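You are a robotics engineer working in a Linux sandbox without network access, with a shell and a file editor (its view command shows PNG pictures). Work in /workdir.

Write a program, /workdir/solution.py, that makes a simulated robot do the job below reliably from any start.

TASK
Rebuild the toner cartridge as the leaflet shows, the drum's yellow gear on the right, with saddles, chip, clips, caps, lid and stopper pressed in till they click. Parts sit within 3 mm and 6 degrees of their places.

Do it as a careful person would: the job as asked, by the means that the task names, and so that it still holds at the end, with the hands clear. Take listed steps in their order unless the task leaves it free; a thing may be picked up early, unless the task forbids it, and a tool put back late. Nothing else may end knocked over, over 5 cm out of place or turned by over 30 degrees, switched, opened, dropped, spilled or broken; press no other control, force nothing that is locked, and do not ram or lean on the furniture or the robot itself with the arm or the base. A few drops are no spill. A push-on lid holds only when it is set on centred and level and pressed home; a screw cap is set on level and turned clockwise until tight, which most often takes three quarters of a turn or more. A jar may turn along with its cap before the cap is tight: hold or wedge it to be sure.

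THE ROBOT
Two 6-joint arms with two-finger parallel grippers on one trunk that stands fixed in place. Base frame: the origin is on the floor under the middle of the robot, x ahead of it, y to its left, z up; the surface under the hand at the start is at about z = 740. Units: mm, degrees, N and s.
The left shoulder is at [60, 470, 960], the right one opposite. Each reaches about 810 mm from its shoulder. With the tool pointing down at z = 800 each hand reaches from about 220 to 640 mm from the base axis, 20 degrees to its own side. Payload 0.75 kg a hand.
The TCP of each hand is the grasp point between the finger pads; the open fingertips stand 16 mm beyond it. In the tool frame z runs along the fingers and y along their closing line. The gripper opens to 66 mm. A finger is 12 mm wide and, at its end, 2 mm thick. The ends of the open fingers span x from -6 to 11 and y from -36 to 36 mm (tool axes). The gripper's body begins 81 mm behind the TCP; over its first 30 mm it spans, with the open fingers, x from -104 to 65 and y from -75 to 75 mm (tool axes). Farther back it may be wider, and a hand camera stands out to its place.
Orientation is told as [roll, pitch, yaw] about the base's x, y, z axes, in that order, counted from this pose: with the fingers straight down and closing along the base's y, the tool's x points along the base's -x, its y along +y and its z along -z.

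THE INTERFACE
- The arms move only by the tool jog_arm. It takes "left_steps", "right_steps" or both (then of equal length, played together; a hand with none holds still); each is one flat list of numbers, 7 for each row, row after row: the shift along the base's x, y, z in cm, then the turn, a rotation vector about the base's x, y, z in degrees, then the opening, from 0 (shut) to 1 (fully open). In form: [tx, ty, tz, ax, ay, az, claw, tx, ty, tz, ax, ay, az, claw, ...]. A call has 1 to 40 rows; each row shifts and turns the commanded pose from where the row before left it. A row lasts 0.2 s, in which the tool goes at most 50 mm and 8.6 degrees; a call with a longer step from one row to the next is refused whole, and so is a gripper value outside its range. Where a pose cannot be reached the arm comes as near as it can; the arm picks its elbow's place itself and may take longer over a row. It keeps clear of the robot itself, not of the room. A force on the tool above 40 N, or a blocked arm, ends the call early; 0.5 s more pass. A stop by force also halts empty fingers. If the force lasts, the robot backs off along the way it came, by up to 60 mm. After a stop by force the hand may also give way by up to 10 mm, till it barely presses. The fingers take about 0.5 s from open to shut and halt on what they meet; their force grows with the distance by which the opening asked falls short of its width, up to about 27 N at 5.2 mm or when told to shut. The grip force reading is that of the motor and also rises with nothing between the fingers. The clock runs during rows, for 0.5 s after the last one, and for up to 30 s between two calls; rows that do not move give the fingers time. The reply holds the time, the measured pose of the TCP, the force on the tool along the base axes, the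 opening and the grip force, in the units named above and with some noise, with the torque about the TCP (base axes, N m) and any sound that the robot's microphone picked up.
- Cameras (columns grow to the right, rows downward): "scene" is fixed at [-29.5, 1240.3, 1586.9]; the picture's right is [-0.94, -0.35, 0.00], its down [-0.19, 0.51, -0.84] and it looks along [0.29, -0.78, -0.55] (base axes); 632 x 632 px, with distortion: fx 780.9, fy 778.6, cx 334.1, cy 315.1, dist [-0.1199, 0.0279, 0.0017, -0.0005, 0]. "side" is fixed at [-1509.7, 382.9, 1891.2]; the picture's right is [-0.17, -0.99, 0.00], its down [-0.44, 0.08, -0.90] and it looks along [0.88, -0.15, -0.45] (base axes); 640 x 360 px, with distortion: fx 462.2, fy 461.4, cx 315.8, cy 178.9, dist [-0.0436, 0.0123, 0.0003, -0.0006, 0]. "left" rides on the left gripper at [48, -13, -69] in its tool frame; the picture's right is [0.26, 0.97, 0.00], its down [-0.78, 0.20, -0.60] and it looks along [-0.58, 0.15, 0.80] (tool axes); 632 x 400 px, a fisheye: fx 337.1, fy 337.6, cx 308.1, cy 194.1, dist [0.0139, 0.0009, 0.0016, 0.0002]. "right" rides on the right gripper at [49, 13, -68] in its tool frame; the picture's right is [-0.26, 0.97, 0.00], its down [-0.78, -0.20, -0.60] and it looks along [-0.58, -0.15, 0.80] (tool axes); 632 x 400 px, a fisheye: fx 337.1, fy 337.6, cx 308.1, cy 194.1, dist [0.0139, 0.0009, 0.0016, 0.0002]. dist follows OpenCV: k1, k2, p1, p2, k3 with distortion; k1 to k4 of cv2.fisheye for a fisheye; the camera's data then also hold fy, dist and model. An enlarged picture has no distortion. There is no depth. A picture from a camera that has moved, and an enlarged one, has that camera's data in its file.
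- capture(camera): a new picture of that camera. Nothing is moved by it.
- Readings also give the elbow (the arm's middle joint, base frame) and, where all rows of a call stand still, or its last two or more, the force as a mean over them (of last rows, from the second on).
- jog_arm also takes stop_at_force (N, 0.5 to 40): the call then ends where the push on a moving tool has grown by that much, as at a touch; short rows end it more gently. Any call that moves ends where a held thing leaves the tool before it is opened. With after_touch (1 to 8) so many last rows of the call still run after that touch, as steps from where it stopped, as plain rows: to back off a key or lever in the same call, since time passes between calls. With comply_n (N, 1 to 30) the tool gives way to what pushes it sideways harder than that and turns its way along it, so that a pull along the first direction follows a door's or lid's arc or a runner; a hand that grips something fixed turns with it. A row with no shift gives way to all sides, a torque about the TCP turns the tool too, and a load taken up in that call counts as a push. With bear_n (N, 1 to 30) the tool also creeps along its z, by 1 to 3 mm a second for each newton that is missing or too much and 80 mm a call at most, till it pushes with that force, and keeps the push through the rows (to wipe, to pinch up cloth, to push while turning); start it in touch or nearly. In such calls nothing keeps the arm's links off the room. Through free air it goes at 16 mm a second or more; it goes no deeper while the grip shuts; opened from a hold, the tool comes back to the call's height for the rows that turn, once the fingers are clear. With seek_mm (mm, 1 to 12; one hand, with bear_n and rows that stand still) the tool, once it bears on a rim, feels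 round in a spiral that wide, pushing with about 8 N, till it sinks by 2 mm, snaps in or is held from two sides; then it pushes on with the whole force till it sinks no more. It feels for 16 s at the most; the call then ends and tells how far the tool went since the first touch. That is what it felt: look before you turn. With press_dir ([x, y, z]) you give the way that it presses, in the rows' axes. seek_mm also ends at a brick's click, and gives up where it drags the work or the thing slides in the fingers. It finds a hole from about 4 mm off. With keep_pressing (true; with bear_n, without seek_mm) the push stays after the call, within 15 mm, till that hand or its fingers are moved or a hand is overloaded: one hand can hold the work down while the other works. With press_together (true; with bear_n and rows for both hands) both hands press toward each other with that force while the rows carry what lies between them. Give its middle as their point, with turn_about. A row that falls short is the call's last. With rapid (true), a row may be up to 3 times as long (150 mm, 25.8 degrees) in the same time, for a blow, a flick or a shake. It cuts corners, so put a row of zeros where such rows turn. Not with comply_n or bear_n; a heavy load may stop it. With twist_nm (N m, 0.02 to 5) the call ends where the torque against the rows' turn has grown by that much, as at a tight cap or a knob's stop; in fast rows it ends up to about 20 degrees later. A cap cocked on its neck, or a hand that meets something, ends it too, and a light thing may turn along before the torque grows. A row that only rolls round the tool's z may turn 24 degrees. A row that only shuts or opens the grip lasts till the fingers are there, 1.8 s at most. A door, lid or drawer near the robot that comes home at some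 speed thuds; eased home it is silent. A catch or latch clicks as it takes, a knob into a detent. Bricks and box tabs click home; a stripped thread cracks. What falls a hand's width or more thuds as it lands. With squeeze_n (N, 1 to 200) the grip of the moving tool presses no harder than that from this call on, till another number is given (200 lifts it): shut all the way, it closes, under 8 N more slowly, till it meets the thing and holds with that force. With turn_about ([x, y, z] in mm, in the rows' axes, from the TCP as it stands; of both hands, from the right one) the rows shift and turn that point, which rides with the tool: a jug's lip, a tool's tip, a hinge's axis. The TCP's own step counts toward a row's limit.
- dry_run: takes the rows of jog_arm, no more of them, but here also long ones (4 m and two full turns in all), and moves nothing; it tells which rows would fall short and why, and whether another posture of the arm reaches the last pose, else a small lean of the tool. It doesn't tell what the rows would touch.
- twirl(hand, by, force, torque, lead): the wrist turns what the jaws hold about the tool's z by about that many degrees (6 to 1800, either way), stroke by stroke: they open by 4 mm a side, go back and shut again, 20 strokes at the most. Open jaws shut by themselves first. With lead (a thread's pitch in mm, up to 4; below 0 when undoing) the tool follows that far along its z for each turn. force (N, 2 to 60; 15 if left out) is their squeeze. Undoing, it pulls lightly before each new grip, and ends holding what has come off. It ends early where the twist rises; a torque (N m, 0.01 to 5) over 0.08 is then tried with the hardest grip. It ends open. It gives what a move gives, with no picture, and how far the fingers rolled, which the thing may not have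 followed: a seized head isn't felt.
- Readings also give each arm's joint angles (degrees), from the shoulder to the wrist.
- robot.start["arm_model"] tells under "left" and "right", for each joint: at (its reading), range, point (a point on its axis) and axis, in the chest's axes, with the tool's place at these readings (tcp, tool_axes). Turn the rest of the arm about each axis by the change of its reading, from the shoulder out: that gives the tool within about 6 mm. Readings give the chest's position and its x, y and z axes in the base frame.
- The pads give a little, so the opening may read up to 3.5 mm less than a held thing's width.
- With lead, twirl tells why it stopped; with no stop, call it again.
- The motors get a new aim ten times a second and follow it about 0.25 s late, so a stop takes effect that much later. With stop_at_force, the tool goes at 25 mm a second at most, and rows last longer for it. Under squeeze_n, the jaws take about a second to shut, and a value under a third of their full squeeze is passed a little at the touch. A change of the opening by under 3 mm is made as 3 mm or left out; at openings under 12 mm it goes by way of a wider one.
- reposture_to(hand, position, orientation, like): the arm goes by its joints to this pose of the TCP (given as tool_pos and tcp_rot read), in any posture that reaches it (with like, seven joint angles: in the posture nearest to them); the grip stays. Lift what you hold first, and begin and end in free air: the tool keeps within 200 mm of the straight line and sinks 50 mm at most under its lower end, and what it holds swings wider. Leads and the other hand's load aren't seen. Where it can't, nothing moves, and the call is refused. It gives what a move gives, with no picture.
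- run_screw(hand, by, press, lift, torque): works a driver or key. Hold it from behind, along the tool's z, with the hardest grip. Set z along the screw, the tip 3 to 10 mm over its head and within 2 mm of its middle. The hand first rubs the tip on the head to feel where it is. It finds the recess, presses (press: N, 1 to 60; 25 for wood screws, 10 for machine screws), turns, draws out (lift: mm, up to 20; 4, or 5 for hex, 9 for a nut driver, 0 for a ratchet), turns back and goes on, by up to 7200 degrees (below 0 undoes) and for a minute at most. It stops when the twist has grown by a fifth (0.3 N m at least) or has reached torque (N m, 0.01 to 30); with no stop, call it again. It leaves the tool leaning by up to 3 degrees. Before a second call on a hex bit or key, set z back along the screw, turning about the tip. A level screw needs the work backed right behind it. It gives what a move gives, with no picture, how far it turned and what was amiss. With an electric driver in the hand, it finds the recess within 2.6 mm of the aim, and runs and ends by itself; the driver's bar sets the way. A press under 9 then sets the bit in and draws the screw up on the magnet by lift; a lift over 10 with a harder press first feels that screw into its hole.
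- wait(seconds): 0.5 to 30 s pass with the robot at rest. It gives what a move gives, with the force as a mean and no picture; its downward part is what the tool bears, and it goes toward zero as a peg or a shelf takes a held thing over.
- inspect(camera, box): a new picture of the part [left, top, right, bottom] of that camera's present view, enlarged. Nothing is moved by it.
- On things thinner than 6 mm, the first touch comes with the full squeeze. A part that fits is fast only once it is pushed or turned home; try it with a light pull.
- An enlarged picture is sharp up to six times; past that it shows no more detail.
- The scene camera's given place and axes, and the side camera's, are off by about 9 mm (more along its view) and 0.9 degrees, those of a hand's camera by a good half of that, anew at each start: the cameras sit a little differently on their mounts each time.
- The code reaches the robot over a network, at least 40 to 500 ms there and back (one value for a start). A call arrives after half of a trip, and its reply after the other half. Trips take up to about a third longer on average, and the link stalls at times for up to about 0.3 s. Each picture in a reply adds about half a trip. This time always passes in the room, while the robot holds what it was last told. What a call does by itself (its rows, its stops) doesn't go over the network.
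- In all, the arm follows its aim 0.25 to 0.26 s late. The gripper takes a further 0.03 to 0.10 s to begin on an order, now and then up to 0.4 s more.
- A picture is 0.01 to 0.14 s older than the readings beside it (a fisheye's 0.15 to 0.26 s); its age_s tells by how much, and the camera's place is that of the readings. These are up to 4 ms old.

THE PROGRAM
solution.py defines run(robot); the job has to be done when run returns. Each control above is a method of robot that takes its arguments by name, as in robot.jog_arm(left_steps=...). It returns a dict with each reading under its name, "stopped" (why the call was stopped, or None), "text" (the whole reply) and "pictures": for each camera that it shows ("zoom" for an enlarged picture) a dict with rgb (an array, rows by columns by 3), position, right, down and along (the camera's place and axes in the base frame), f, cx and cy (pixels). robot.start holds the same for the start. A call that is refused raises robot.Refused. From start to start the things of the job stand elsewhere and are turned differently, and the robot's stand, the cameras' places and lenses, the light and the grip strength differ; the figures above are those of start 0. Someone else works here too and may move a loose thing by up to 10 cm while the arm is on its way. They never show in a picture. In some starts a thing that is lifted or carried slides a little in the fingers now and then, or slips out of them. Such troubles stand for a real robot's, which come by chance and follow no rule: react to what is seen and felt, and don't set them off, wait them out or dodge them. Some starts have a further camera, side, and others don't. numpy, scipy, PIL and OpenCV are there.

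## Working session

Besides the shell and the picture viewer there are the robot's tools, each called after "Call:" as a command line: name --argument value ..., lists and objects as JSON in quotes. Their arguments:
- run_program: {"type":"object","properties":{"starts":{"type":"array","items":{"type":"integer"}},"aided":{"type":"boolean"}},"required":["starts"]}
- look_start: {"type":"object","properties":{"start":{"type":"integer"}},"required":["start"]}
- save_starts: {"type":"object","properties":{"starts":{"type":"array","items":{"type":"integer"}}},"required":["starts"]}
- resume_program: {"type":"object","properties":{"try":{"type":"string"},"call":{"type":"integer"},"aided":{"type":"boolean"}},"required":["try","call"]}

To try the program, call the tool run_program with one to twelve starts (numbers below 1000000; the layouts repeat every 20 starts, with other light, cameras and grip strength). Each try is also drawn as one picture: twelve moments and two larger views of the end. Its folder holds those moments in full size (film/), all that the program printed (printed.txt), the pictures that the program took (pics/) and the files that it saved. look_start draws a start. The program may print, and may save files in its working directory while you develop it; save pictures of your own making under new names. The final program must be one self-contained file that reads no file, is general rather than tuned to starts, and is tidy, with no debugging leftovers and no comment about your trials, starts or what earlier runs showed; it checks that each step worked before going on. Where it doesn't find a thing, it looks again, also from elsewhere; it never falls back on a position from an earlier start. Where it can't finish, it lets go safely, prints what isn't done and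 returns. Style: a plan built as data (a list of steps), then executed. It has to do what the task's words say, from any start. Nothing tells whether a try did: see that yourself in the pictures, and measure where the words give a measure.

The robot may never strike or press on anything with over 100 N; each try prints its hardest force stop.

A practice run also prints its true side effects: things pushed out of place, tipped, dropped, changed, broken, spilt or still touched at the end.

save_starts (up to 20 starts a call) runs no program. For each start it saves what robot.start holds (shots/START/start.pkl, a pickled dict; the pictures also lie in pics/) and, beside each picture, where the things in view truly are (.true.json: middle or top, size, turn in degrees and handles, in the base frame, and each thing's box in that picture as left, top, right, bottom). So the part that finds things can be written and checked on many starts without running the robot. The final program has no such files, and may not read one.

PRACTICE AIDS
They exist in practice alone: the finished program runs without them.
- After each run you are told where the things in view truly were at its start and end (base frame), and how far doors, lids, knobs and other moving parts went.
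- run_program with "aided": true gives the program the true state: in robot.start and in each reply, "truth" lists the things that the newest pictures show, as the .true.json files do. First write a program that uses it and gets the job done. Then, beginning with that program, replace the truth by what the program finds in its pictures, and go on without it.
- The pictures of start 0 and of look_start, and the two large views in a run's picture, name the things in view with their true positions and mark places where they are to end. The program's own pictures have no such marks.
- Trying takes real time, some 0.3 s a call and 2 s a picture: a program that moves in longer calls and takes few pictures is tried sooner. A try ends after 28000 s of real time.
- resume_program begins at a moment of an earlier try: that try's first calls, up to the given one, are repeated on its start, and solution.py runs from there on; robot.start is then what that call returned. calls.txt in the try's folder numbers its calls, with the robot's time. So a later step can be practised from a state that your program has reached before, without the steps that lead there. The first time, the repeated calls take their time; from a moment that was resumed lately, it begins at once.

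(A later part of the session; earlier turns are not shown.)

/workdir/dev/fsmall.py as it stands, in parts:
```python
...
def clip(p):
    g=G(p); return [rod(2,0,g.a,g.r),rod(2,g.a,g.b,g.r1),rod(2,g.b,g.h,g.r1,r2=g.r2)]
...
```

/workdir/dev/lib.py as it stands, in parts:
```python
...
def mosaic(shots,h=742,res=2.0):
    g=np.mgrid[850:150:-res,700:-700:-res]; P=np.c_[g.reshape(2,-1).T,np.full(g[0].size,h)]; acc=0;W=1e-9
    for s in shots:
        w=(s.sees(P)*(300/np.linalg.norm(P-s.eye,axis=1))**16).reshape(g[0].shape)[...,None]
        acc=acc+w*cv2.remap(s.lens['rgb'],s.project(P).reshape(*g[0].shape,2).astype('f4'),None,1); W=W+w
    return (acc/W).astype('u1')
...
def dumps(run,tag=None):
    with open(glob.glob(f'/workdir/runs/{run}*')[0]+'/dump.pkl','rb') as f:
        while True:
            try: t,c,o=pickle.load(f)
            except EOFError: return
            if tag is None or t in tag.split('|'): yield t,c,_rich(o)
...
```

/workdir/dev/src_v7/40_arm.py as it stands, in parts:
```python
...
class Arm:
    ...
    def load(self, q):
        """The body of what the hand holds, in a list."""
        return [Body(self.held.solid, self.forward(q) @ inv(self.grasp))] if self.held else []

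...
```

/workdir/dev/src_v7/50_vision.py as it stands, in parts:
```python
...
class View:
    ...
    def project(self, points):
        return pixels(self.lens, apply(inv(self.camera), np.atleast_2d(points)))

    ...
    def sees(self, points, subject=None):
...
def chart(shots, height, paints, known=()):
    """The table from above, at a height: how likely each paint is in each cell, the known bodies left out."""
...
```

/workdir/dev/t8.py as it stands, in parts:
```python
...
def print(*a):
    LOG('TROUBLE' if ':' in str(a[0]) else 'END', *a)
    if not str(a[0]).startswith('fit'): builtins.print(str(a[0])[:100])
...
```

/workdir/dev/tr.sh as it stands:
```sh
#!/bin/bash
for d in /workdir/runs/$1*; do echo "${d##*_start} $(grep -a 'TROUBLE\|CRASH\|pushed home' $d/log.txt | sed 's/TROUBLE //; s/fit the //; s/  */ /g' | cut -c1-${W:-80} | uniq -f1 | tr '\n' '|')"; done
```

Call:
run_program --starts '[84,86,87,88,89,91,97,99,103,110]'

```text
start 84: the program ran to its end; ended at 3086 s after 970 calls; force stops 0; side effects: none; picture: runs/049_start84/film.png
truly, at the start (base frame, mm): cartridge shell middle [548.0, -11.0, 763.0], turned -90.0 degrees; charge roller middle [445.0, 256.0, 762.0], turned -69.0 degrees; toner auger middle [494.0, 274.0, 763.0], turned -69.0 degrees; developer roller middle [543.0, 292.0, 763.0], turned -69.0 degrees; imaging drum middle [591.0, 311.0, 768.0], turned -69.0 degrees; drum wiper middle [421.0, -317.0, 746.0], turned -96.0 degrees; drum cover middle [704.0, -394.0, 745.0], turned -138.0 degrees; white roller saddle middle [430.0, 85.0, 746.0], turned -15.0 degrees; wiper clip middle [425.0, -26.0, 746.0], turned -22.0 degrees; bearing cap middle [344.0, 110.0, 746.0], turned -43.0 degrees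; blue roller saddle middle [388.0, 33.0, 746.0], turned -7.0 degrees; wiper clip middle [445.0, -107.0, 746.0], turned 63.0 degrees; bearing cap middle [394.0, -104.0, 746.0], turned -85.0 degrees; counter chip middle [372.0, -11.0, 744.0], turned -129.0 degrees; hopper lid middle [497.0, -297.0, 750.0], turned 84.0 degrees; hopper stopper middle [354.0, -185.0, 750.0], turned -89.0 degrees
truly, at the end (base frame, mm): cartridge shell middle [409.0, -6.0, 763.0], turned -91.0 degrees; charge roller middle [390.0, -6.0, 756.0], turned 89.0 degrees; toner auger middle [458.0, -7.0, 756.0], turned 89.0 degrees; developer roller middle [422.0, -6.0, 767.0], turned 89.0 degrees; imaging drum middle [401.0, -6.0, 772.0], turned -90.0 degrees; drum wiper middle [374.0, -6.0, 776.0], turned -90.0 degrees; drum cover middle [410.0, -6.0, 790.0], turned -90.0 degrees; white roller saddle middle [391.0, 102.0, 751.0], turned -91.0 degrees; wiper clip middle [369.0, -118.0, 779.0], turned 76.0 degrees; bearing cap middle [411.0, 122.0, 790.0], turned 90.0 degrees; blue roller saddle middle [389.0, -114.0, 751.0], turned 89.0 degrees; wiper clip middle [371.0, 106.0, 779.0], turned -135.0 degrees; bearing cap middle [409.0, -133.0, 790.0], turned -91.0 degrees; counter chip middle [350.0, 65.0, 755.0], turned 89.0 degrees; hopper lid middle [457.0, -6.0, 777.0], turned -91.0 degrees; hopper stopper middle [456.0, -91.0, 781.0], turned 119.0 degrees
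The cartridge is rebuilt.

start 86: the program ran to its end; ended at 2998 s after 1005 calls; force stops 0; side effects: none; picture: runs/049_start86/film.png
truly, at the start (base frame, mm): cartridge shell middle [520.0, -105.0, 763.0], turned -86.0 degrees; charge roller middle [358.0, 265.0, 762.0], turned -119.0 degrees; toner auger middle [403.0, 240.0, 763.0], turned -119.0 degrees; developer roller middle [448.0, 214.0, 763.0], turned -119.0 degrees; imaging drum middle [494.0, 189.0, 768.0], turned -119.0 degrees; drum wiper middle [340.0, -514.0, 746.0], turned -58.0 degrees; drum cover middle [589.0, -422.0, 745.0], turned 85.0 degrees; white roller saddle middle [389.0, 16.0, 746.0], turned 137.0 degrees; wiper clip middle [408.0, -189.0, 746.0], turned 62.0 degrees; bearing cap middle [304.0, -5.0, 746.0], turned -75.0 degrees; blue roller saddle middle [405.0, -100.0, 747.0], turned -66.0 degrees; wiper clip middle [391.0, -263.0, 746.0], turned 98.0 degrees; bearing cap middle [328.0, -138.0, 746.0], turned -164.0 degrees; counter chip middle [410.0, -151.0, 751.0], turned -65.0 degrees; hopper lid middle [487.0, -394.0, 750.0], turned -89.0 degrees; hopper stopper middle [274.0, -291.0, 750.0], turned 113.0 degrees
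truly, at the end (base frame, mm): cartridge shell middle [406.0, -70.0, 763.0], turned -92.0 degrees; charge roller middle [387.0, -69.0, 756.0], turned 88.0 degrees; toner auger middle [454.0, -71.0, 756.0], turned 88.0 degrees; developer roller middle [419.0, -71.0, 767.0], turned 88.0 degrees; imaging drum middle [398.0, -69.0, 772.0], turned -92.0 degrees; drum wiper middle [372.0, -68.0, 776.0], turned -92.0 degrees; drum cover middle [407.0, -69.0, 790.0], turned 88.0 degrees; wiper clip middle [370.0, 44.0, 779.0], turned 57.0 degrees; bearing cap middle [403.0, -197.0, 790.0], turned -92.0 degrees; blue roller saddle middle [384.0, -177.0, 751.0], turned 88.0 degrees; wiper clip middle [364.0, -180.0, 779.0], turned 13.0 degrees; bearing cap middle [410.0, 58.0, 790.0], turned -92.0 degrees; counter chip middle [348.0, 2.0, 755.0], turned 89.0 degrees; hopper lid middle [454.0, -71.0, 777.0], turned -92.0 degrees; hopper stopper middle [451.0, -156.0, 781.0], turned 126.0 degrees; roller rest middle [425.0, 228.0, 754.0], turned -119.0 degrees
The cartridge is rebuilt.

start 87: the program ran to its end; ended at 3320 s after 987 calls; force stops 0; side effects: none; picture: runs/049_start87/film.png
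truly, at the start (base frame, mm): cartridge shell middle [494.0, 40.0, 763.0], turned -90.0 degrees; charge roller middle [378.0, 335.0, 762.0], turned -76.0 degrees; toner auger middle [429.0, 348.0, 763.0], turned -76.0 degrees; developer roller middle [479.0, 360.0, 763.0], turned -76.0 degrees; imaging drum middle [646.0, 413.0, 752.0], turned -76.0 degrees; drum wiper middle [629.0, -275.0, 746.0], turned -101.0 degrees; drum cover middle [513.0, -287.0, 745.0], turned -95.0 degrees; white roller saddle middle [268.0, 106.0, 746.0], turned 26.0 degrees; wiper clip middle [383.0, -22.0, 746.0], turned 160.0 degrees; bearing cap middle [317.0, 53.0, 746.0], turned 54.0 degrees; blue roller saddle middle [338.0, 144.0, 746.0], turned 51.0 degrees; wiper clip middle [329.0, -34.0, 746.0], turned -36.0 degrees; bearing cap middle [382.0, -77.0, 746.0], turned 106.0 degrees; counter chip middle [386.0, 140.0, 744.0], turned 94.0 degrees; hopper lid middle [417.0, -246.0, 750.0], turned 83.0 degrees; hopper stopper middle [331.0, -164.0, 750.0], turned -88.0 degrees
truly, at the end (base frame, mm): cartridge shell middle [391.0, 33.0, 763.0], turned -89.0 degrees; charge roller middle [373.0, 31.0, 756.0], turned -89.0 degrees; toner auger middle [440.0, 33.0, 756.0], turned 91.0 degrees; developer roller middle [404.0, 33.0, 767.0], turned 91.0 degrees; imaging drum middle [384.0, 32.0, 772.0], turned -89.0 degrees; drum wiper middle [357.0, 32.0, 776.0], turned -89.0 degrees; drum cover middle [393.0, 33.0, 790.0], turned 91.0 degrees; white roller saddle middle [371.0, 140.0, 751.0], turned -89.0 degrees; wiper clip middle [355.0, -80.0, 779.0], turned -99.0 degrees; bearing cap middle [395.0, -95.0, 790.0], turned 91.0 degrees; blue roller saddle middle [375.0,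 -76.0, 751.0], turned 91.0 degrees; wiper clip middle [351.0, 144.0, 779.0], turned -19.0 degrees; bearing cap middle [390.0, 160.0, 790.0], turned 91.0 degrees; counter chip middle [331.0, 102.0, 755.0], turned 91.0 degrees; hopper lid middle [440.0, 33.0, 777.0], turned -89.0 degrees; hopper stopper middle [441.0, -52.0, 781.0], turned -179.0 degrees
The cartridge is rebuilt.

start 88: the program ran to its end; ended at 3036 s after 958 calls; force stops 0; side effects: none; picture: runs/049_start88/film.png
truly, at the start (base frame, mm): cartridge shell middle [553.0, -36.0, 763.0], turned -101.0 degrees; charge roller middle [444.0, 242.0, 762.0], turned -76.0 degrees; toner auger middle [494.0, 255.0, 763.0], turned -76.0 degrees; developer roller middle [545.0, 268.0, 763.0], turned -76.0 degrees; imaging drum middle [595.0, 281.0, 768.0], turned -76.0 degrees; drum wiper middle [357.0, -391.0, 746.0], turned -116.0 degrees; drum cover middle [650.0, -392.0, 745.0], turned -32.0 degrees; white roller saddle middle [302.0, 160.0, 746.0], turned 89.0 degrees; wiper clip middle [423.0, -83.0, 746.0], turned 166.0 degrees; bearing cap middle [303.0, 10.0, 746.0], turned -44.0 degrees; blue roller saddle middle [401.0, -18.0, 746.0], turned 24.0 degrees; wiper clip middle [337.0, -228.0, 746.0], turned 104.0 degrees; bearing cap middle [299.0, -99.0, 746.0], turned -126.0 degrees; counter chip middle [381.0, -86.0, 744.0], turned 132.0 degrees; hopper lid middle [460.0, -360.0, 750.0], turned -90.0 degrees; hopper stopper middle [320.0, -160.0, 750.0], turned 107.0 degrees
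truly, at the end (base frame, mm): cartridge shell middle [396.0, -13.0, 763.0], turned -90.0 degrees; charge roller middle [377.0, -13.0, 756.0], turned 90.0 degrees; toner auger middle [444.0, -13.0, 756.0], turned 90.0 degrees; developer roller middle [410.0, -14.0, 767.0], turned 90.0 degrees; imaging drum middle [388.0, -13.0, 772.0], turned -90.0 degrees; drum wiper middle [362.0, -12.0, 776.0], turned -90.0 degrees; drum cover middle [397.0, -12.0, 790.0], turned 90.0 degrees; white roller saddle middle [378.0, 95.0, 751.0], turned -90.0 degrees; wiper clip middle [356.0, -124.0, 779.0], turned 117.0 degrees; bearing cap middle [396.0, -140.0, 790.0], turned -91.0 degrees; blue roller saddle middle [376.0, -121.0, 751.0], turned 89.0 degrees; wiper clip middle [358.0, 100.0, 779.0], turned -23.0 degrees; bearing cap middle [398.0, 115.0, 790.0], turned -91.0 degrees; counter chip middle [337.0, 58.0, 755.0], turned -90.0 degrees; hopper lid middle [444.0, -13.0, 777.0], turned -90.0 degrees; hopper stopper middle [444.0, -98.0, 781.0], turned 13.0 degrees
The cartridge is rebuilt.

start 89: the program ran to its end; ended at 3859 s after 1055 calls; force stops 0; side effects: none; picture: runs/049_start89/film.png
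truly, at the start (base frame, mm): cartridge shell middle [554.0, -23.0, 763.0], turned -85.0 degrees; charge roller middle [423.0, 253.0, 762.0], turned -80.0 degrees; toner auger middle [474.0, 262.0, 763.0], turned -80.0 degrees; developer roller middle [526.0, 272.0, 763.0], turned -80.0 degrees; imaging drum middle [577.0, 281.0, 768.0], turned -80.0 degrees; drum wiper middle [363.0, -390.0, 746.0], turned 101.0 degrees; drum cover middle [563.0, -356.0, 745.0], turned -74.0 degrees; white roller saddle middle [304.0, -51.0, 746.0], turned -94.0 degrees; wiper clip middle [351.0, -126.0, 746.0], turned 172.0 degrees; bearing cap middle [390.0, -4.0, 746.0], turned 175.0 degrees; blue roller saddle middle [431.0, 65.0, 746.0], turned 22.0 degrees; wiper clip middle [344.0, -186.0, 746.0], turned -178.0 degrees; bearing cap middle [285.0, -134.0, 746.0], turned -41.0 degrees; counter chip middle [373.0, -73.0, 744.0], turned 175.0 degrees; hopper lid middle [450.0, -309.0, 750.0], turned -90.0 degrees; hopper stopper middle [295.0, -326.0, 750.0], turned -164.0 degrees
truly, at the end (base frame, mm): cartridge shell middle [405.0, -18.0, 763.0], turned -90.0 degrees; charge roller middle [386.0, -18.0, 756.0], turned 90.0 degrees; toner auger middle [453.0, -18.0, 756.0], turned 90.0 degrees; developer roller middle [418.0, -19.0, 767.0], turned 90.0 degrees; imaging drum middle [398.0, -19.0, 772.0], turned -90.0 degrees; drum wiper middle [371.0, -18.0, 776.0], turned -90.0 degrees; drum cover middle [406.0, -18.0, 790.0], turned -90.0 degrees; white roller saddle middle [387.0, 90.0, 751.0], turned -90.0 degrees; wiper clip middle [367.0, 94.0, 779.0], turned 166.0 degrees; bearing cap middle [406.0, 109.0, 790.0], turned -90.0 degrees; blue roller saddle middle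 [386.0, -126.0, 751.0], turned 90.0 degrees; wiper clip middle [366.0, -130.0, 779.0], turned 106.0 degrees; bearing cap middle [405.0, -146.0, 790.0], turned -90.0 degrees; counter chip middle [345.0, 52.0, 755.0], turned 88.0 degrees; hopper lid middle [453.0, -19.0, 777.0], turned -90.0 degrees; hopper stopper middle [453.0, -104.0, 781.0], turned 46.0 degrees
The cartridge is rebuilt.

start 91: the program ran to its end; ended at 3716 s after 1230 calls; force stops 0; side effects: none; picture: runs/049_start91/film.png
truly, at the start (base frame, mm): cartridge shell middle [543.0, 38.0, 763.0], turned -91.0 degrees; charge roller middle [338.0, 354.0, 762.0], turned -80.0 degrees; toner auger middle [389.0, 363.0, 763.0], turned -80.0 degrees; developer roller middle [440.0, 373.0, 763.0], turned -80.0 degrees; imaging drum middle [608.0, 417.0, 752.0], turned -71.0 degrees; drum wiper middle [310.0, -354.0, 746.0], turned 84.0 degrees; drum cover middle [612.0, -276.0, 745.0], turned -70.0 degrees; white roller saddle middle [372.0, 165.0, 746.0], turned 89.0 degrees; wiper clip middle [388.0, -19.0, 746.0], turned -44.0 degrees; bearing cap middle [328.0, 32.0, 746.0], turned 86.0 degrees; blue roller saddle middle [398.0, 102.0, 747.0], turned -93.0 degrees; wiper clip middle [441.0, -31.0, 746.0], turned 52.0 degrees; bearing cap middle [320.0, -50.0, 746.0], turned -171.0 degrees; counter chip middle [435.0, 40.0, 744.0], turned 110.0 degrees; hopper lid middle [486.0, -262.0, 750.0], turned -88.0 degrees; hopper stopper middle [286.0, -144.0, 750.0], turned 2.0 degrees
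truly, at the end (base frame, mm): cartridge shell middle [399.0, 10.0, 763.0], turned -90.0 degrees; charge roller middle [380.0, 10.0, 756.0], turned -90.0 degrees; toner auger middle [448.0, 10.0, 756.0], turned 90.0 degrees; developer roller middle [413.0, 9.0, 767.0], turned -90.0 degrees; imaging drum middle [392.0, 10.0, 772.0], turned -90.0 degrees; drum wiper middle [366.0, 10.0, 776.0], turned -90.0 degrees; drum cover middle [401.0, 10.0, 790.0], turned 90.0 degrees; white roller saddle middle [381.0, 118.0, 751.0], turned -90.0 degrees; wiper clip middle [361.0, 122.0, 779.0], turned -38.0 degrees; bearing cap middle [401.0, 138.0, 790.0], turned 90.0 degrees; blue roller saddle middle [381.0, -98.0, 751.0], turned 90.0 degrees; wiper clip middle [361.0, -102.0, 779.0], turned -6.0 degrees; bearing cap middle [400.0, -117.0, 790.0], turned -90.0 degrees; counter chip middle [340.0, 80.0, 755.0], turned -90.0 degrees; hopper lid middle [448.0, 10.0, 777.0], turned -90.0 degrees; hopper stopper middle [448.0, -75.0, 781.0], turned -89.0 degrees
The cartridge is rebuilt.

start 97: the program ran to its end; ended at 3164 s after 923 calls; force stops 0; side effects: none; picture: runs/049_start97/film.png
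truly, at the start (base frame, mm): cartridge shell middle [498.0, 72.0, 763.0], turned -90.0 degrees; charge roller middle [426.0, 400.0, 762.0], turned -97.0 degrees; toner auger middle [477.0, 394.0, 763.0], turned -97.0 degrees; developer roller middle [529.0, 388.0, 763.0], turned -97.0 degrees; imaging drum middle [581.0, 382.0, 768.0], turned -97.0 degrees; drum wiper middle [371.0, -252.0, 746.0], turned -91.0 degrees; drum cover middle [636.0, -259.0, 745.0], turned -98.0 degrees; white roller saddle middle [318.0, 171.0, 746.0], turned 168.0 degrees; wiper clip middle [407.0, -47.0, 746.0], turned -172.0 degrees; bearing cap middle [295.0, 93.0, 746.0], turned -167.0 degrees; blue roller saddle middle [360.0, 77.0, 746.0], turned -126.0 degrees; wiper clip middle [404.0, 18.0, 746.0], turned -93.0 degrees; bearing cap middle [280.0, 11.0, 746.0], turned 151.0 degrees; counter chip middle [398.0, 73.0, 751.0], turned -82.0 degrees; hopper lid middle [454.0, -240.0, 750.0], turned 79.0 degrees; hopper stopper middle [323.0, -79.0, 750.0], turned -31.0 degrees
truly, at the end (base frame, mm): cartridge shell middle [394.0, 38.0, 763.0], turned -90.0 degrees; charge roller middle [376.0, 38.0, 756.0], turned -90.0 degrees; toner auger middle [443.0, 38.0, 756.0], turned 90.0 degrees; developer roller middle [408.0, 38.0, 767.0], turned 90.0 degrees; imaging drum middle [387.0, 38.0, 772.0], turned -90.0 degrees; drum wiper middle [360.0, 39.0, 776.0], turned -90.0 degrees; drum cover middle [395.0, 38.0, 790.0], turned -90.0 degrees; white roller saddle middle [376.0, 146.0, 751.0], turned -90.0 degrees; wiper clip middle [356.0, 150.0, 779.0], turned -23.0 degrees; bearing cap middle [395.0, 166.0, 790.0], turned 90.0 degrees; blue roller saddle middle [376.0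, -70.0, 751.0], turned 90.0 degrees; wiper clip middle [356.0, -74.0, 779.0], turned -165.0 degrees; bearing cap middle [396.0, -89.0, 790.0], turned -90.0 degrees; counter chip middle [335.0, 108.0, 755.0], turned 90.0 degrees; hopper lid middle [443.0, 38.0, 777.0], turned -90.0 degrees; hopper stopper middle [443.0, -47.0, 781.0], turned -146.0 degrees
The cartridge is rebuilt.

start 99: the program ran to its end; ended at 4762 s after 1376 calls; force stops 0; side effects: none; picture: runs/049_start99/film.png
truly, at the start (base frame, mm): cartridge shell middle [530.0, 81.0, 763.0], turned -89.0 degrees; charge roller middle [375.0, 441.0, 762.0], turned -111.0 degrees; toner auger middle [423.0, 423.0, 763.0], turned -111.0 degrees; developer roller middle [472.0, 405.0, 763.0], turned -111.0 degrees; imaging drum middle [521.0, 386.0, 768.0], turned -111.0 degrees; drum wiper middle [362.0, -248.0, 746.0], turned -66.0 degrees; drum cover middle [601.0, -204.0, 745.0], turned -96.0 degrees; white roller saddle middle [305.0, 141.0, 746.0], turned -94.0 degrees; wiper clip middle [436.0, 85.0, 746.0], turned 160.0 degrees; bearing cap middle [397.0, 186.0, 746.0], turned 90.0 degrees; blue roller saddle middle [431.0, 222.0, 746.0], turned -97.0 degrees; wiper clip middle [345.0, -67.0, 746.0], turned 76.0 degrees; bearing cap middle [289.0, 7.0, 750.0], turned 28.0 degrees; counter chip middle [335.0, 74.0, 744.0], turned -18.0 degrees; hopper lid middle [478.0, -247.0, 750.0], turned 84.0 degrees; hopper stopper middle [351.0, -23.0, 750.0], turned -8.0 degrees
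truly, at the end (base frame, mm): cartridge shell middle [394.0, 20.0, 763.0], turned -89.0 degrees; charge roller middle [375.0, 19.0, 756.0], turned 91.0 degrees; toner auger middle [443.0, 21.0, 756.0], turned -89.0 degrees; developer roller middle [408.0, 20.0, 767.0], turned 91.0 degrees; imaging drum middle [387.0, 20.0, 772.0], turned -89.0 degrees; drum wiper middle [360.0, 20.0, 776.0], turned -89.0 degrees; drum cover middle [601.0, -204.0, 745.0], turned -96.0 degrees; white roller saddle middle [374.0, 128.0, 751.0], turned -89.0 degrees; wiper clip middle [354.0, 132.0, 779.0], turned 168.0 degrees; bearing cap middle [393.0, 148.0, 790.0], turned 91.0 degrees; blue roller saddle middle [377.0, -88.0, 751.0], turned 91.0 degrees; wiper clip middle [357.0, -92.0, 779.0], turned 3.0 degrees; bearing cap middle [397.0, -107.0, 790.0], turned -89.0 degrees; counter chip middle [333.0, 89.0, 755.0], turned 92.0 degrees; hopper lid middle [443.0, 21.0, 777.0], turned -89.0 degrees; hopper stopper middle [444.0, -64.0, 781.0], turned -75.0 degrees
Not done: fit the cover, draw the hands back.

start 103: the program ran to its end; ended at 3435 s after 1080 calls; force stops 0; side effects: none; picture: runs/049_start103/film.png
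truly, at the start (base frame, mm): cartridge shell middle [531.0, 5.0, 763.0], turned -87.0 degrees; charge roller middle [461.0, 291.0, 762.0], turned -70.0 degrees; toner auger middle [510.0, 309.0, 763.0], turned -70.0 degrees; developer roller middle [559.0, 327.0, 763.0], turned -70.0 degrees; imaging drum middle [608.0, 344.0, 768.0], turned -70.0 degrees; drum wiper middle [404.0, -422.0, 746.0], turned 106.0 degrees; drum cover middle [693.0, -427.0, 745.0], turned 119.0 degrees; white roller saddle middle [353.0, 20.0, 746.0], turned -63.0 degrees; wiper clip middle [403.0, -63.0, 746.0], turned -89.0 degrees; bearing cap middle [314.0, 129.0, 746.0], turned -42.0 degrees; blue roller saddle middle [428.0, 136.0, 747.0], turned -103.0 degrees; wiper clip middle [419.0, -99.0, 746.0], turned -146.0 degrees; bearing cap middle [363.0, -97.0, 746.0], turned -8.0 degrees; counter chip middle [389.0, 31.0, 751.0], turned -97.0 degrees; hopper lid middle [510.0, -310.0, 750.0], turned -90.0 degrees; hopper stopper middle [442.0, -266.0, 750.0], turned 72.0 degrees
truly, at the end (base frame, mm): cartridge shell middle [419.0, -4.0, 763.0], turned -90.0 degrees; charge roller middle [400.0, -3.0, 756.0], turned 90.0 degrees; toner auger middle [468.0, -3.0, 756.0], turned 90.0 degrees; developer roller middle [433.0, -3.0, 767.0], turned 90.0 degrees; imaging drum middle [412.0, -4.0, 772.0], turned -90.0 degrees; drum wiper middle [385.0, -4.0, 776.0], turned -90.0 degrees; drum cover middle [421.0, -3.0, 790.0], turned -90.0 degrees; white roller saddle middle [400.0, 104.0, 751.0], turned -89.0 degrees; wiper clip middle [381.0, -116.0, 779.0], turned -165.0 degrees; bearing cap middle [421.0, -131.0, 790.0], turned -90.0 degrees; blue roller saddle middle [401.0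, -112.0, 751.0], turned 90.0 degrees; wiper clip middle [380.0, 108.0, 779.0], turned 89.0 degrees; bearing cap middle [420.0, 124.0, 790.0], turned 91.0 degrees; counter chip middle [359.0, 66.0, 755.0], turned 90.0 degrees; hopper lid middle [468.0, -3.0, 777.0], turned -90.0 degrees; hopper stopper middle [468.0, -88.0, 781.0], turned -104.0 degrees
The cartridge is rebuilt.

start 110: the program ran to its end; ended at 3073 s after 970 calls; force stops 0; side effects: none; picture: runs/049_start110/film.png
truly, at the start (base frame, mm): cartridge shell middle [511.0, 46.0, 763.0], turned 73.0 degrees; charge roller middle [441.0, 409.0, 762.0], turned -109.0 degrees; toner auger middle [490.0, 392.0, 763.0], turned -109.0 degrees; developer roller middle [539.0, 375.0, 763.0], turned -109.0 degrees; imaging drum middle [589.0, 359.0, 768.0], turned -109.0 degrees; drum wiper middle [272.0, 136.0, 746.0], turned -88.0 degrees; drum cover middle [663.0, -308.0, 745.0], turned 167.0 degrees; white roller saddle middle [462.0, 222.0, 746.0], turned -90.0 degrees; wiper clip middle [361.0, -17.0, 746.0], turned 92.0 degrees; bearing cap middle [325.0, 97.0, 750.0], turned -3.0 degrees; blue roller saddle middle [497.0, 223.0, 747.0], turned -61.0 degrees; wiper clip middle [299.0, -115.0, 746.0], turned 170.0 degrees; bearing cap middle [335.0, -88.0, 750.0], turned 5.0 degrees; counter chip middle [367.0, 26.0, 744.0], turned -135.0 degrees; hopper lid middle [465.0, -265.0, 750.0], turned -91.0 degrees; hopper stopper middle [389.0, -138.0, 750.0], turned -108.0 degrees
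truly, at the end (base frame, mm): cartridge shell middle [398.0, 27.0, 763.0], turned -91.0 degrees; charge roller middle [379.0, 26.0, 756.0], turned 89.0 degrees; toner auger middle [447.0, 26.0, 756.0], turned -91.0 degrees; developer roller middle [412.0, 27.0, 767.0], turned 89.0 degrees; imaging drum middle [391.0, 27.0, 772.0], turned -91.0 degrees; drum wiper middle [364.0, 27.0, 776.0], turned -91.0 degrees; drum cover middle [399.0, 27.0, 790.0], turned -91.0 degrees; white roller saddle middle [381.0, 135.0, 751.0], turned -91.0 degrees; wiper clip middle [358.0, -85.0, 779.0], turned 15.0 degrees; bearing cap middle [401.0, 154.0, 790.0], turned 89.0 degrees; blue roller saddle middle [378.0, -81.0, 751.0], turned 89.0 degrees; wiper clip middle [361.0, 139.0, 779.0], turned -13.0 degrees; bearing cap middle [398.0, -101.0, 790.0], turned -91.0 degrees; counter chip middle [339.0, 97.0, 755.0], turned 89.0 degrees; hopper lid middle [447.0, 26.0, 777.0], turned -91.0 degrees; hopper stopper middle [446.0, -59.0, 781.0], turned -106.0 degrees
The cartridge is rebuilt.
```

```bash
cd /workdir; rm -rf dev/src_v7; cp -r dev/src dev/src_v7; W=90 dev/tr.sh 049; python3 dev/presses.py 049 | grep "no click"; grep -a "cover\|STEP 1[67]\|background" runs/049_start99/log.txt | cut -c1-170 | head -30
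```

```text
103 [307] chip: the shell is not where it was|
110 [328] white saddle: the white saddle is not where it was|
84 [771] cap: the cap is not where it was|
86 [378] chip: the chip does not go into its place|
87 [201] chip: the cap is not where it was|
88 
89 [151] chip: the chip is not where it was|[328] chip: the left arm was stopped: stopped in row 8 (left hand): the held thing left th|
91 [516] drum: the drum is not where it was|[989] clip: the clip does not go into its place|
97 [189] chip: the stopper is not where it was|
99 [190] chip: the cover is nowhere to be seen|[1020] cover: no grasp takes the cover from where it lies to its place|[1074] cover: the cover is nowhere to be seen|[1120] cover: no grasp takes the cover from where it lies to its place|[1269] cover: the cover is nowhere to be seen|[1372] cover: no grasp takes the cover from where it lies to its place|[1376] Not done: cover, draw the hands back.|
   no click cap 049/110[828] [-1.23  1.08] 7.17 7.1 7.0
   no click chip 049/86[292] [-0.3   0.87] 8.68 8.7 8.6
   no click chip 049/86[306] [-0.28 -0.2 ] 7.15 5.4 4.7 4.6 4.5 4.4 4.3
   no click chip 049/86[323] [0.26 0.14] 7.09 5.7 5.0 4.8 4.7 4.7 4.5
   no click chip 049/86[339] [-1.72  0.07] 8.18 8.2 8.2
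   no click chip 049/86[354] [0.16 1.07] 9.25 8.8 8.8
   no click chip 049/86[367] [-0.52 -0.84] 7.56 5.7 4.8 4.6 4.5 4.4 4.3
[109] candidate cover 0.39 [743.86  51.64 744.8 ]
[109] candidate cover 0.34 [747.31   9.86 744.8 ]
[109] candidate cover 0.31 [754.81  96.27 744.82]
[109] candidate cover 0.31 [728.62 195.17 744.79]
[112]   recognise cover 0.38 0.38 [722.   202.41 744.79] [-0.  0.  1.] -82
[122] background {-340: 570, -310: 570, -280: 570, -250: 570, -220: 570, -190: 570, -160: 570, -130: 590, -100: 590, -70: 710, -40: 710, -10: 710, 20: 710, 50: 710, 80: 6
[181] candidate cover 0.37 [741.3   51.66 744.85]
[184]   recognise cover 0.42 0.42 [733.38  67.78 744.85] [-0. -0.  1.] 95
[184] candidate cover 0.34 [729.69 200.92 744.82]
[186]   recognise cover 0.36 0.36 [720.44 191.54 744.82] [-0.  0.  1.] 98
[186] candidate cover 0.31 [748.38  92.   744.81]
[188]   recognise cover 0.25 0.25 [768.72  79.96 744.81] [-0.  0.  1.] -90
[188] candidate cover 0.29 [744.33   0.87 744.79]
[190]   recognise cover 0.33 0.33 [725.96  11.09 744.79] [ 0. -0.  1.] 91
[190] TROUBLE fit the chip: the cover is nowhere to be seen
[230] candidate cover 0.4 [743.97  29.35 744.8 ]
[233]   recognise cover 0.42 0.42 [727.24  43.33 744.8 ] [0. 0. 1.] -89
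[233] candidate cover 0.35 [ 601.58 -193.28  744.77]
[236]   recognise cover 1.28 1.28 [ 600.49 -202.86  744.77] [-0. -0.  1.] -96
[1020] STEP 16 fit the cover
[1020] TROUBLE fit the cover: no grasp takes the cover from where it lies to its place
[1022] STEP 16 fit the cover
[1065] candidate cover 0.39 [755.74  61.5  744.8 ]
[1068]   recognise cover 0.37 0.37 [734.11  68.75 744.8 ] [-0.  0.  1.] 95
[1068] candidate cover 0.37 [737.01  25.37 744.79]
[1070]   recognise cover 0.39 0.39 [744.46  46.4  744.79] [-0.  0.  1.] -81
[1070] candidate cover 0.35 [741.73  98.24 744.81]
[1072]   recognise cover 0.45 0.45 [732.16  83.48 744.81] [-0.  0.  1.] 86
[1072] candidate cover 0.34 [741.57 -48.76 744.8 ]
[1074]   recognise cover 0.26 0.26 [732.77 -50.36 744.8 ] [-0. -0.  1.] 82
```

```bash
cd /workdir; export OMP_NUM_THREADS=1 OPENBLAS_NUM_THREADS=1; sed -n '/^PAINTS\|^# ---.*colou/,/^def sightings/p' dev/src/50_vision.py | head -5; grep -n "^def \|^class \|^[A-Z_]* = \|    def " dev/src/50_vision.py; cat > dev/t_q.py <<'E'
exec(open('/workdir/dev/lib.py').read())
shots=next(dumps('049_start99','survey'))[2]
m=mosaic(shots,749,2.0)
C=chart(shots,747,['orange'])['orange']; C=cv2.resize((np.clip(C,0,1)*255).astype('u1')[::-1,::-1],(700,350))
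ims=[]
for s in shots:
    p=np.array([[601,-204,749.5]])
    if s.sees(p)[0]:
        u,v=s.project(p)[0].astype(int); print(s.lens['rgb'][v-2:v+3,u-2:u+3].mean((0,1)), s.eye, {k:v for k,v in vars(s).items() if k in('gain','white','table')})
        ims.append(cv2.resize(s.lens['rgb'],(466,295)))
while len(ims)<3: ims.append(ims[0]*0)
Image.fromarray(np.concatenate([np.concatenate([m,np.dstack([C]*3)],1)[:,:1398],np.concatenate(ims[:3],1)])).save('dev/m.png')
E
python3 dev/t_q.py
```

```text
PAINTS = {
    'table': (208, 186, 152), 'shade': (156, 138, 110), 'floor': (135, 122, 106), 'wood': (197, 160, 114),
    'black': (74, 70, 67), 'white': (255, 248, 235), 'grey': (188, 183, 175), 'blue': (95, 124, 174),
    'green': (90, 135, 92), 'teal': (66, 166, 133), 'yellow': (235, 208, 100), 'amber': (226, 179, 110),
    'orange': (245, 147, 63), 'red': (213, 90, 76), 'brown': (120, 96, 77),
4:PAINTS = {
12:def tone(rgb):
17:def exposed(paint, light):
23:def lighting(rgb):
36:def pixels(lens, local):
46:class View:
49:    def __init__(self, lens, camera, screens):
54:    def eye(self):
57:    def project(self, points):
60:    def scale(self, point):
64:    def sees(self, points, subject=None):
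74:class Shot(View):
78:    def image(self):
81:    def edges(self, solid, pose, most):
87:    def place(self, points, along, pose):
92:    def offsets(self, uv, normals, reach):
107:    def edge_maps(self, step):
119:    def paints(self):
131:    def colour_match(self, solid, pose):
144:def in_line(eye, points, centre, radius):
150:def moved_about(pose, pivot, step):
156:CAMERA_SLACK = (2, 2, 2, 0.4, 0.4, 0.4)
159:def edge_terms(shot, points, along, pose, reach, pivots):
173:def fit_all(models, shots, reach, loose=False):
209:def fit(solid, pose, shots, slack, reach):
213:def distance(solid, a, b):
218:def best_fit(model, guesses, shots, reach):
221:    def merit(pose, found):
231:def slide(solid, guesses, shot, reach, normal=Z):
258:def table_cells(height):
262:def chart(shots, height, paints, known=()):
283:def table_edge(shots):
297:def sightings(solid, rest, shots, count, known=(), allowed=True):
[223.12 153.    82.72] [ 527.41 -130.45 1065.98] {}
[246.16 182.72 109.72] [ 388.63 -500.44 1048.07] {}
[231.28 169.4   99.76] [ 431.43 -444.97 1051.89] {}
[239.32 163.28  95.28] [ 470.73  -97.87 1044.65] {}
[233.84 170.96 102.08] [ 668.99 -516.46 1067.21] {}
```

View /workdir/dev/m.png

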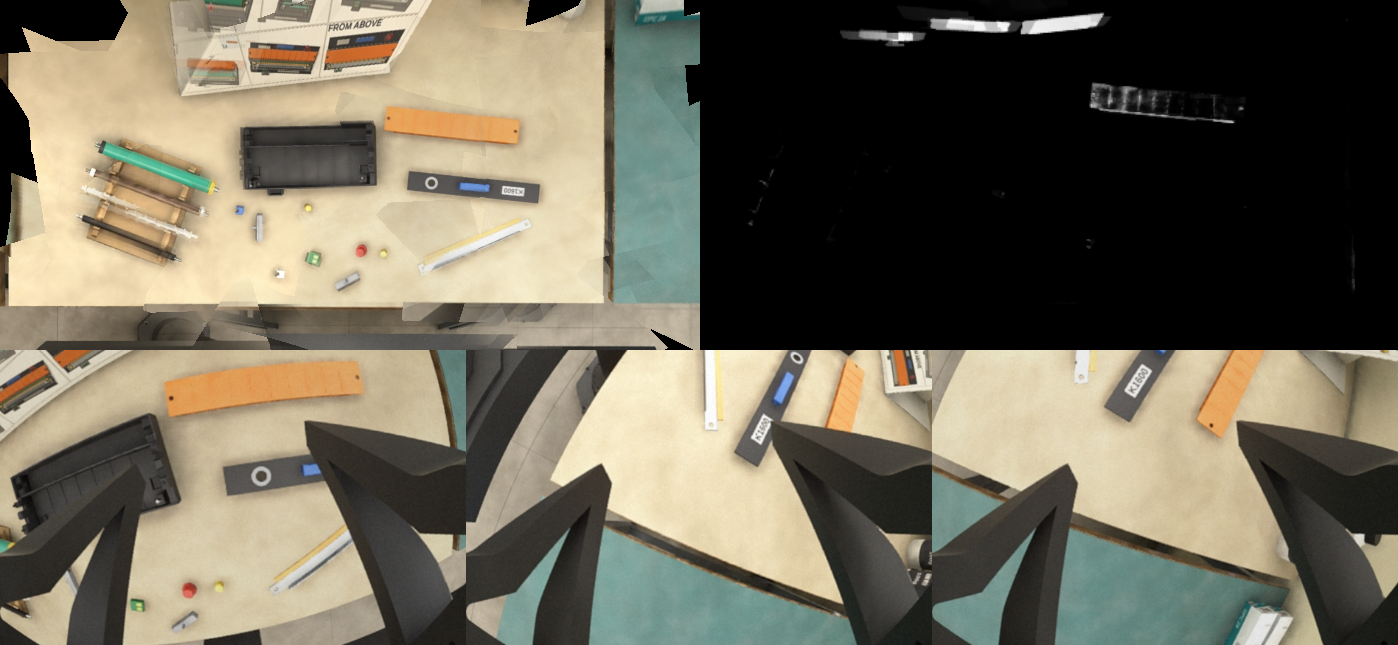

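```bash
cd /workdir; sed -n '1,34p;117,142p;256,296p' dev/src/50_vision.py
```

```text
# ---------------------------------------------------------------- seeing

# How each paint looks in a light of middling strength.
PAINTS = {
    'table': (208, 186, 152), 'shade': (156, 138, 110), 'floor': (135, 122, 106), 'wood': (197, 160, 114),
    'black': (74, 70, 67), 'white': (255, 248, 235), 'grey': (188, 183, 175), 'blue': (95, 124, 174),
    'green': (90, 135, 92), 'teal': (66, 166, 133), 'yellow': (235, 208, 100), 'amber': (226, 179, 110),
    'orange': (245, 147, 63), 'red': (213, 90, 76), 'brown': (120, 96, 77),
}


def tone(rgb):
    """Brightness, red over green and green over blue, as logarithms."""
    return np.log(rgb + 3).astype('f4') @ np.array([(1 / 3, 1, 0), (1 / 3, -1, 1), (1 / 3, 0, -1)], 'f4')


def exposed(paint, light):
    """How a paint comes out in a picture: what is too bright washes out."""
    rgb = light * PAINTS[paint]
    return np.minimum(rgb + (255 - rgb) * np.clip(rgb.max(-1, keepdims=True) / 232 - 1.1, 0, 1), 255)


def lighting(rgb):
    """The light's strength and colour over a picture, judged by the bare table in it."""
    level, cast = rgb[..., 2:] / PAINTS['table'][2], np.ones(3)
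    for tolerance in (0.15, 0.08, 0.05):
        bare = (np.abs(tone(rgb) - tone(exposed('table', level * cast)))[..., 1:] < tolerance).all(2) & (level[..., 0] > 0.55)
        plain = bare & (rgb.max(2) < 250)
        if plain.sum() > 60:
            cast = np.median((rgb / level.clip(0.1))[plain], 0) / PAINTS['table']
    usual = np.median(level[bare]) if bare.sum() > 60 else 1.0
    weight, total = (cv2.GaussianBlur(bare * values, (0, 0), 4) for values in (1.0, level[..., 0] - usual))
    return (usual + total / (weight + 0.05))[..., None] * cast


    @cached_property
    def paints(self):
        """For each paint, how likely it is at each pixel."""
        rgb, size = self.image ** 2 * 255, tuple(self.size)
        light, seen, odds = lighting(cv2.resize(rgb, None, fx=1 / 8, fy=1 / 8, interpolation=cv2.INTER_AREA)), tone(rgb), {}
        for name in PAINTS:
            off = seen - cv2.resize(tone(exposed(name, light)), size)
            off[..., 0] *= name != 'black' or off[..., 0] > 0
            odds[name] = (1 + off ** 2 @ np.array((0.28, 0.07, 0.08), 'f4') ** -2) ** -4
        total = sum(odds.values())
        odds['steel'] = odds['grey'] + odds['white']
        return {name: (value / total).astype('f2') for name, value in odds.items()}

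    def colour_match(self, solid, pose):
        """How well the picture has the solid's paints where they should be."""
        eye = apply(inv(pose), self.eye)
        shown = np.flatnonzero((unit(eye - solid.skin) * solid.normals).sum(1) > 0.4)
        shares = []
        for paint in set(solid.paints[shown]) - {None}:
            points = solid.skin[thinned(shown[solid.paints[shown] == paint], 150)]
            points = apply(pose, points[~solid.hides(eye, points)])
            u, v = self.project(points[self.sees(points, solid)]).round().astype(int).T
            shares += [self.paints[paint][v, u].mean(dtype=float)] if len(u) > 3 else []
        return np.mean(shares) if shares else 0.0



def table_cells(height):
    return np.c_[np.indices(CELLS).reshape(2, -1).T * CELL + CORNER, np.full(np.prod(CELLS), height)]


def chart(shots, height, paints, known=()):
    """The table from above, at a height: how likely each paint is in each cell, the known bodies left out."""
    cells = table_cells(height)
    sums, weights = np.zeros((len(paints), *CELLS), 'f4'), np.full(CELLS, 1e-6, 'f4')
    for shot in shots:
        free = np.ones(shot.size[::-1], 'f4')
        for solid, pose, _ in known:
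            uv = shot.project(apply(pose, solid.probes))
            u, v = uv[((uv >= 0) & (uv < shot.size)).all(1)].astype(int).T
            free[v, u] = 0
        free = cv2.erode(free, np.ones((7, 7)))
        coarse = cells.reshape(*CELLS, 3)[2::4, 2::4]
        seen = shot.sees(coarse.reshape(-1, 3)).reshape(coarse.shape[:2]).astype('u1')
        nearness = (300 / np.linalg.norm(coarse - shot.eye, axis=2)) ** 6
        weight = (cv2.erode(seen, np.ones((3, 3))) * nearness).repeat(4, 0).repeat(4, 1)
        uv = shot.project(cells).reshape(*CELLS, 2).astype('f4')
        sums += np.array([cv2.remap(shot.paints[name] * free, uv, None, cv2.INTER_LINEAR) for name in paints]) * weight
        weights += weight
    return dict(zip(paints, sums / (weights + 0.01)))


def table_edge(shots):
    """The x along which the pictures change most: the table's front edge."""
    xs = np.arange(160, 340, 2.0)
    points = np.array([(x, y, TABLE) for x in xs for y in range(-440, 441, 8)])
    change, count = 0, 1e-6
    for shot in shots:
        before, behind = (cv2.remap(shot.image, shot.project(points + X * d).reshape(len(xs), -1, 2).astype('f4'), None, cv2.INTER_LINEAR)
                          for d in (-4, 4))
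        seen = shot.sees(points).reshape(len(xs), -1)
        change += (seen * np.minimum(np.linalg.norm(before - behind, axis=2), 0.15)).sum(1)
        count += seen.sum(1)
    return xs[np.argmax(change / count)]
```

```bash
cd /workdir; python3 - <<'E'
import glob,re,collections,numpy as np,json
S=collections.defaultdict(list)
for d in sorted(glob.glob('runs/04[0-9]*')):
    try: L=open(d+'/log.txt').read()
    except: continue
    a=L.split('STEP 2 ')[0]
    if 'STEP 1 ' not in a: continue
    st=int(d.split('start')[1])
    T=json.load(open(f'shots/{st%20}/pics/000_scene.true.json'))['things']
    for m in re.finditer(r'candidate ([a-z ]+) ([\d.]+) \[\s*([\d.-]+)\s+([\d.-]+)',a):
        n=m[1]; xy=np.array([float(m[3]),float(m[4])])
        key={'white saddle':'white roller','blue saddle':'blue roller','drum':'imaging','wiper':'drum wiper','clip':'clip','cap':'bearing','cover':'cover'}.get(n,n)
        ds=[np.linalg.norm(np.array(t['centre'][:2])-xy) for t in T if key in t['name']]
        S[n,bool(min(ds,default=0)<30)].append((float(m[2]),d[5:8]+'/'+str(st)))
for k,v in sorted(S.items()):
    s=np.array([x[0] for x in v]); print(k,len(v),np.percentile(s,[0,5,25,50]).round(2), sorted(v)[:3] if k[1] else sorted(v)[::-1][:4])
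E
```

```text
('auger', False) 9 [0.59 0.6  0.62 0.65] [(0.71, '041/46'), (0.7, '042/54'), (0.69, '041/54'), (0.68, '043/65')]
('auger', True) 62 [0.54 0.62 0.66 0.69] [(0.54, '049/99'), (0.57, '044/68'), (0.61, '044/83')]
('blue saddle', True) 65 [0.83 0.85 0.88 0.91] [(0.83, '041/48'), (0.84, '040/49'), (0.84, '044/78')]
('cap', True) 130 [0.55 0.72 0.8  0.83] [(0.55, '049/87'), (0.57, '049/87'), (0.58, '049/103')]
('charge roller', True) 66 [0.75 0.77 0.82 0.84] [(0.75, '042/52'), (0.76, '040/52'), (0.76, '044/68')]
('chip', True) 65 [0.49 0.58 0.66 0.73] [(0.49, '044/85'), (0.54, '044/67'), (0.56, '043/59')]
('clip', True) 130 [0.18 0.49 0.78 0.83] [(0.18, '049/87'), (0.23, '049/87'), (0.25, '049/99')]
('cover', False) 4 [0.31 0.31 0.31 0.32] [(0.39, '049/99'), (0.34, '049/99'), (0.31, '049/99'), (0.31, '049/99')]
('cover', True) 65 [0.54 0.71 0.91 0.94] [(0.54, '049/87'), (0.55, '043/59'), (0.7, '049/103')]
('developer roller', True) 66 [0.64 0.67 0.71 0.74] [(0.64, '049/86'), (0.66, '049/99'), (0.67, '043/65')]
('drum', True) 66 [0.56 0.62 0.66 0.69] [(0.56, '049/87'), (0.59, '049/103'), (0.6, '044/71')]
('lid', True) 66 [0.6  0.72 0.77 0.79] [(0.6, '049/87'), (0.67, '044/83'), (0.69, '049/99')]
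('stopper', True) 65 [0.87 0.9  0.92 0.94] [(0.87, '043/57'), (0.89, '049/103'), (0.9, '040/49')]
('white saddle', False) 1 [0.58 0.58 0.58 0.58] [(0.58, '049/87')]
('white saddle', True) 65 [0.32 0.51 0.65 0.71] [(0.32, '046/74'), (0.45, '042/54'), (0.47, '041/54')]
('wiper', True) 66 [0.54 0.62 0.67 0.73] [(0.54, '044/67'), (0.56, '049/87'), (0.62, '040/46')]
```

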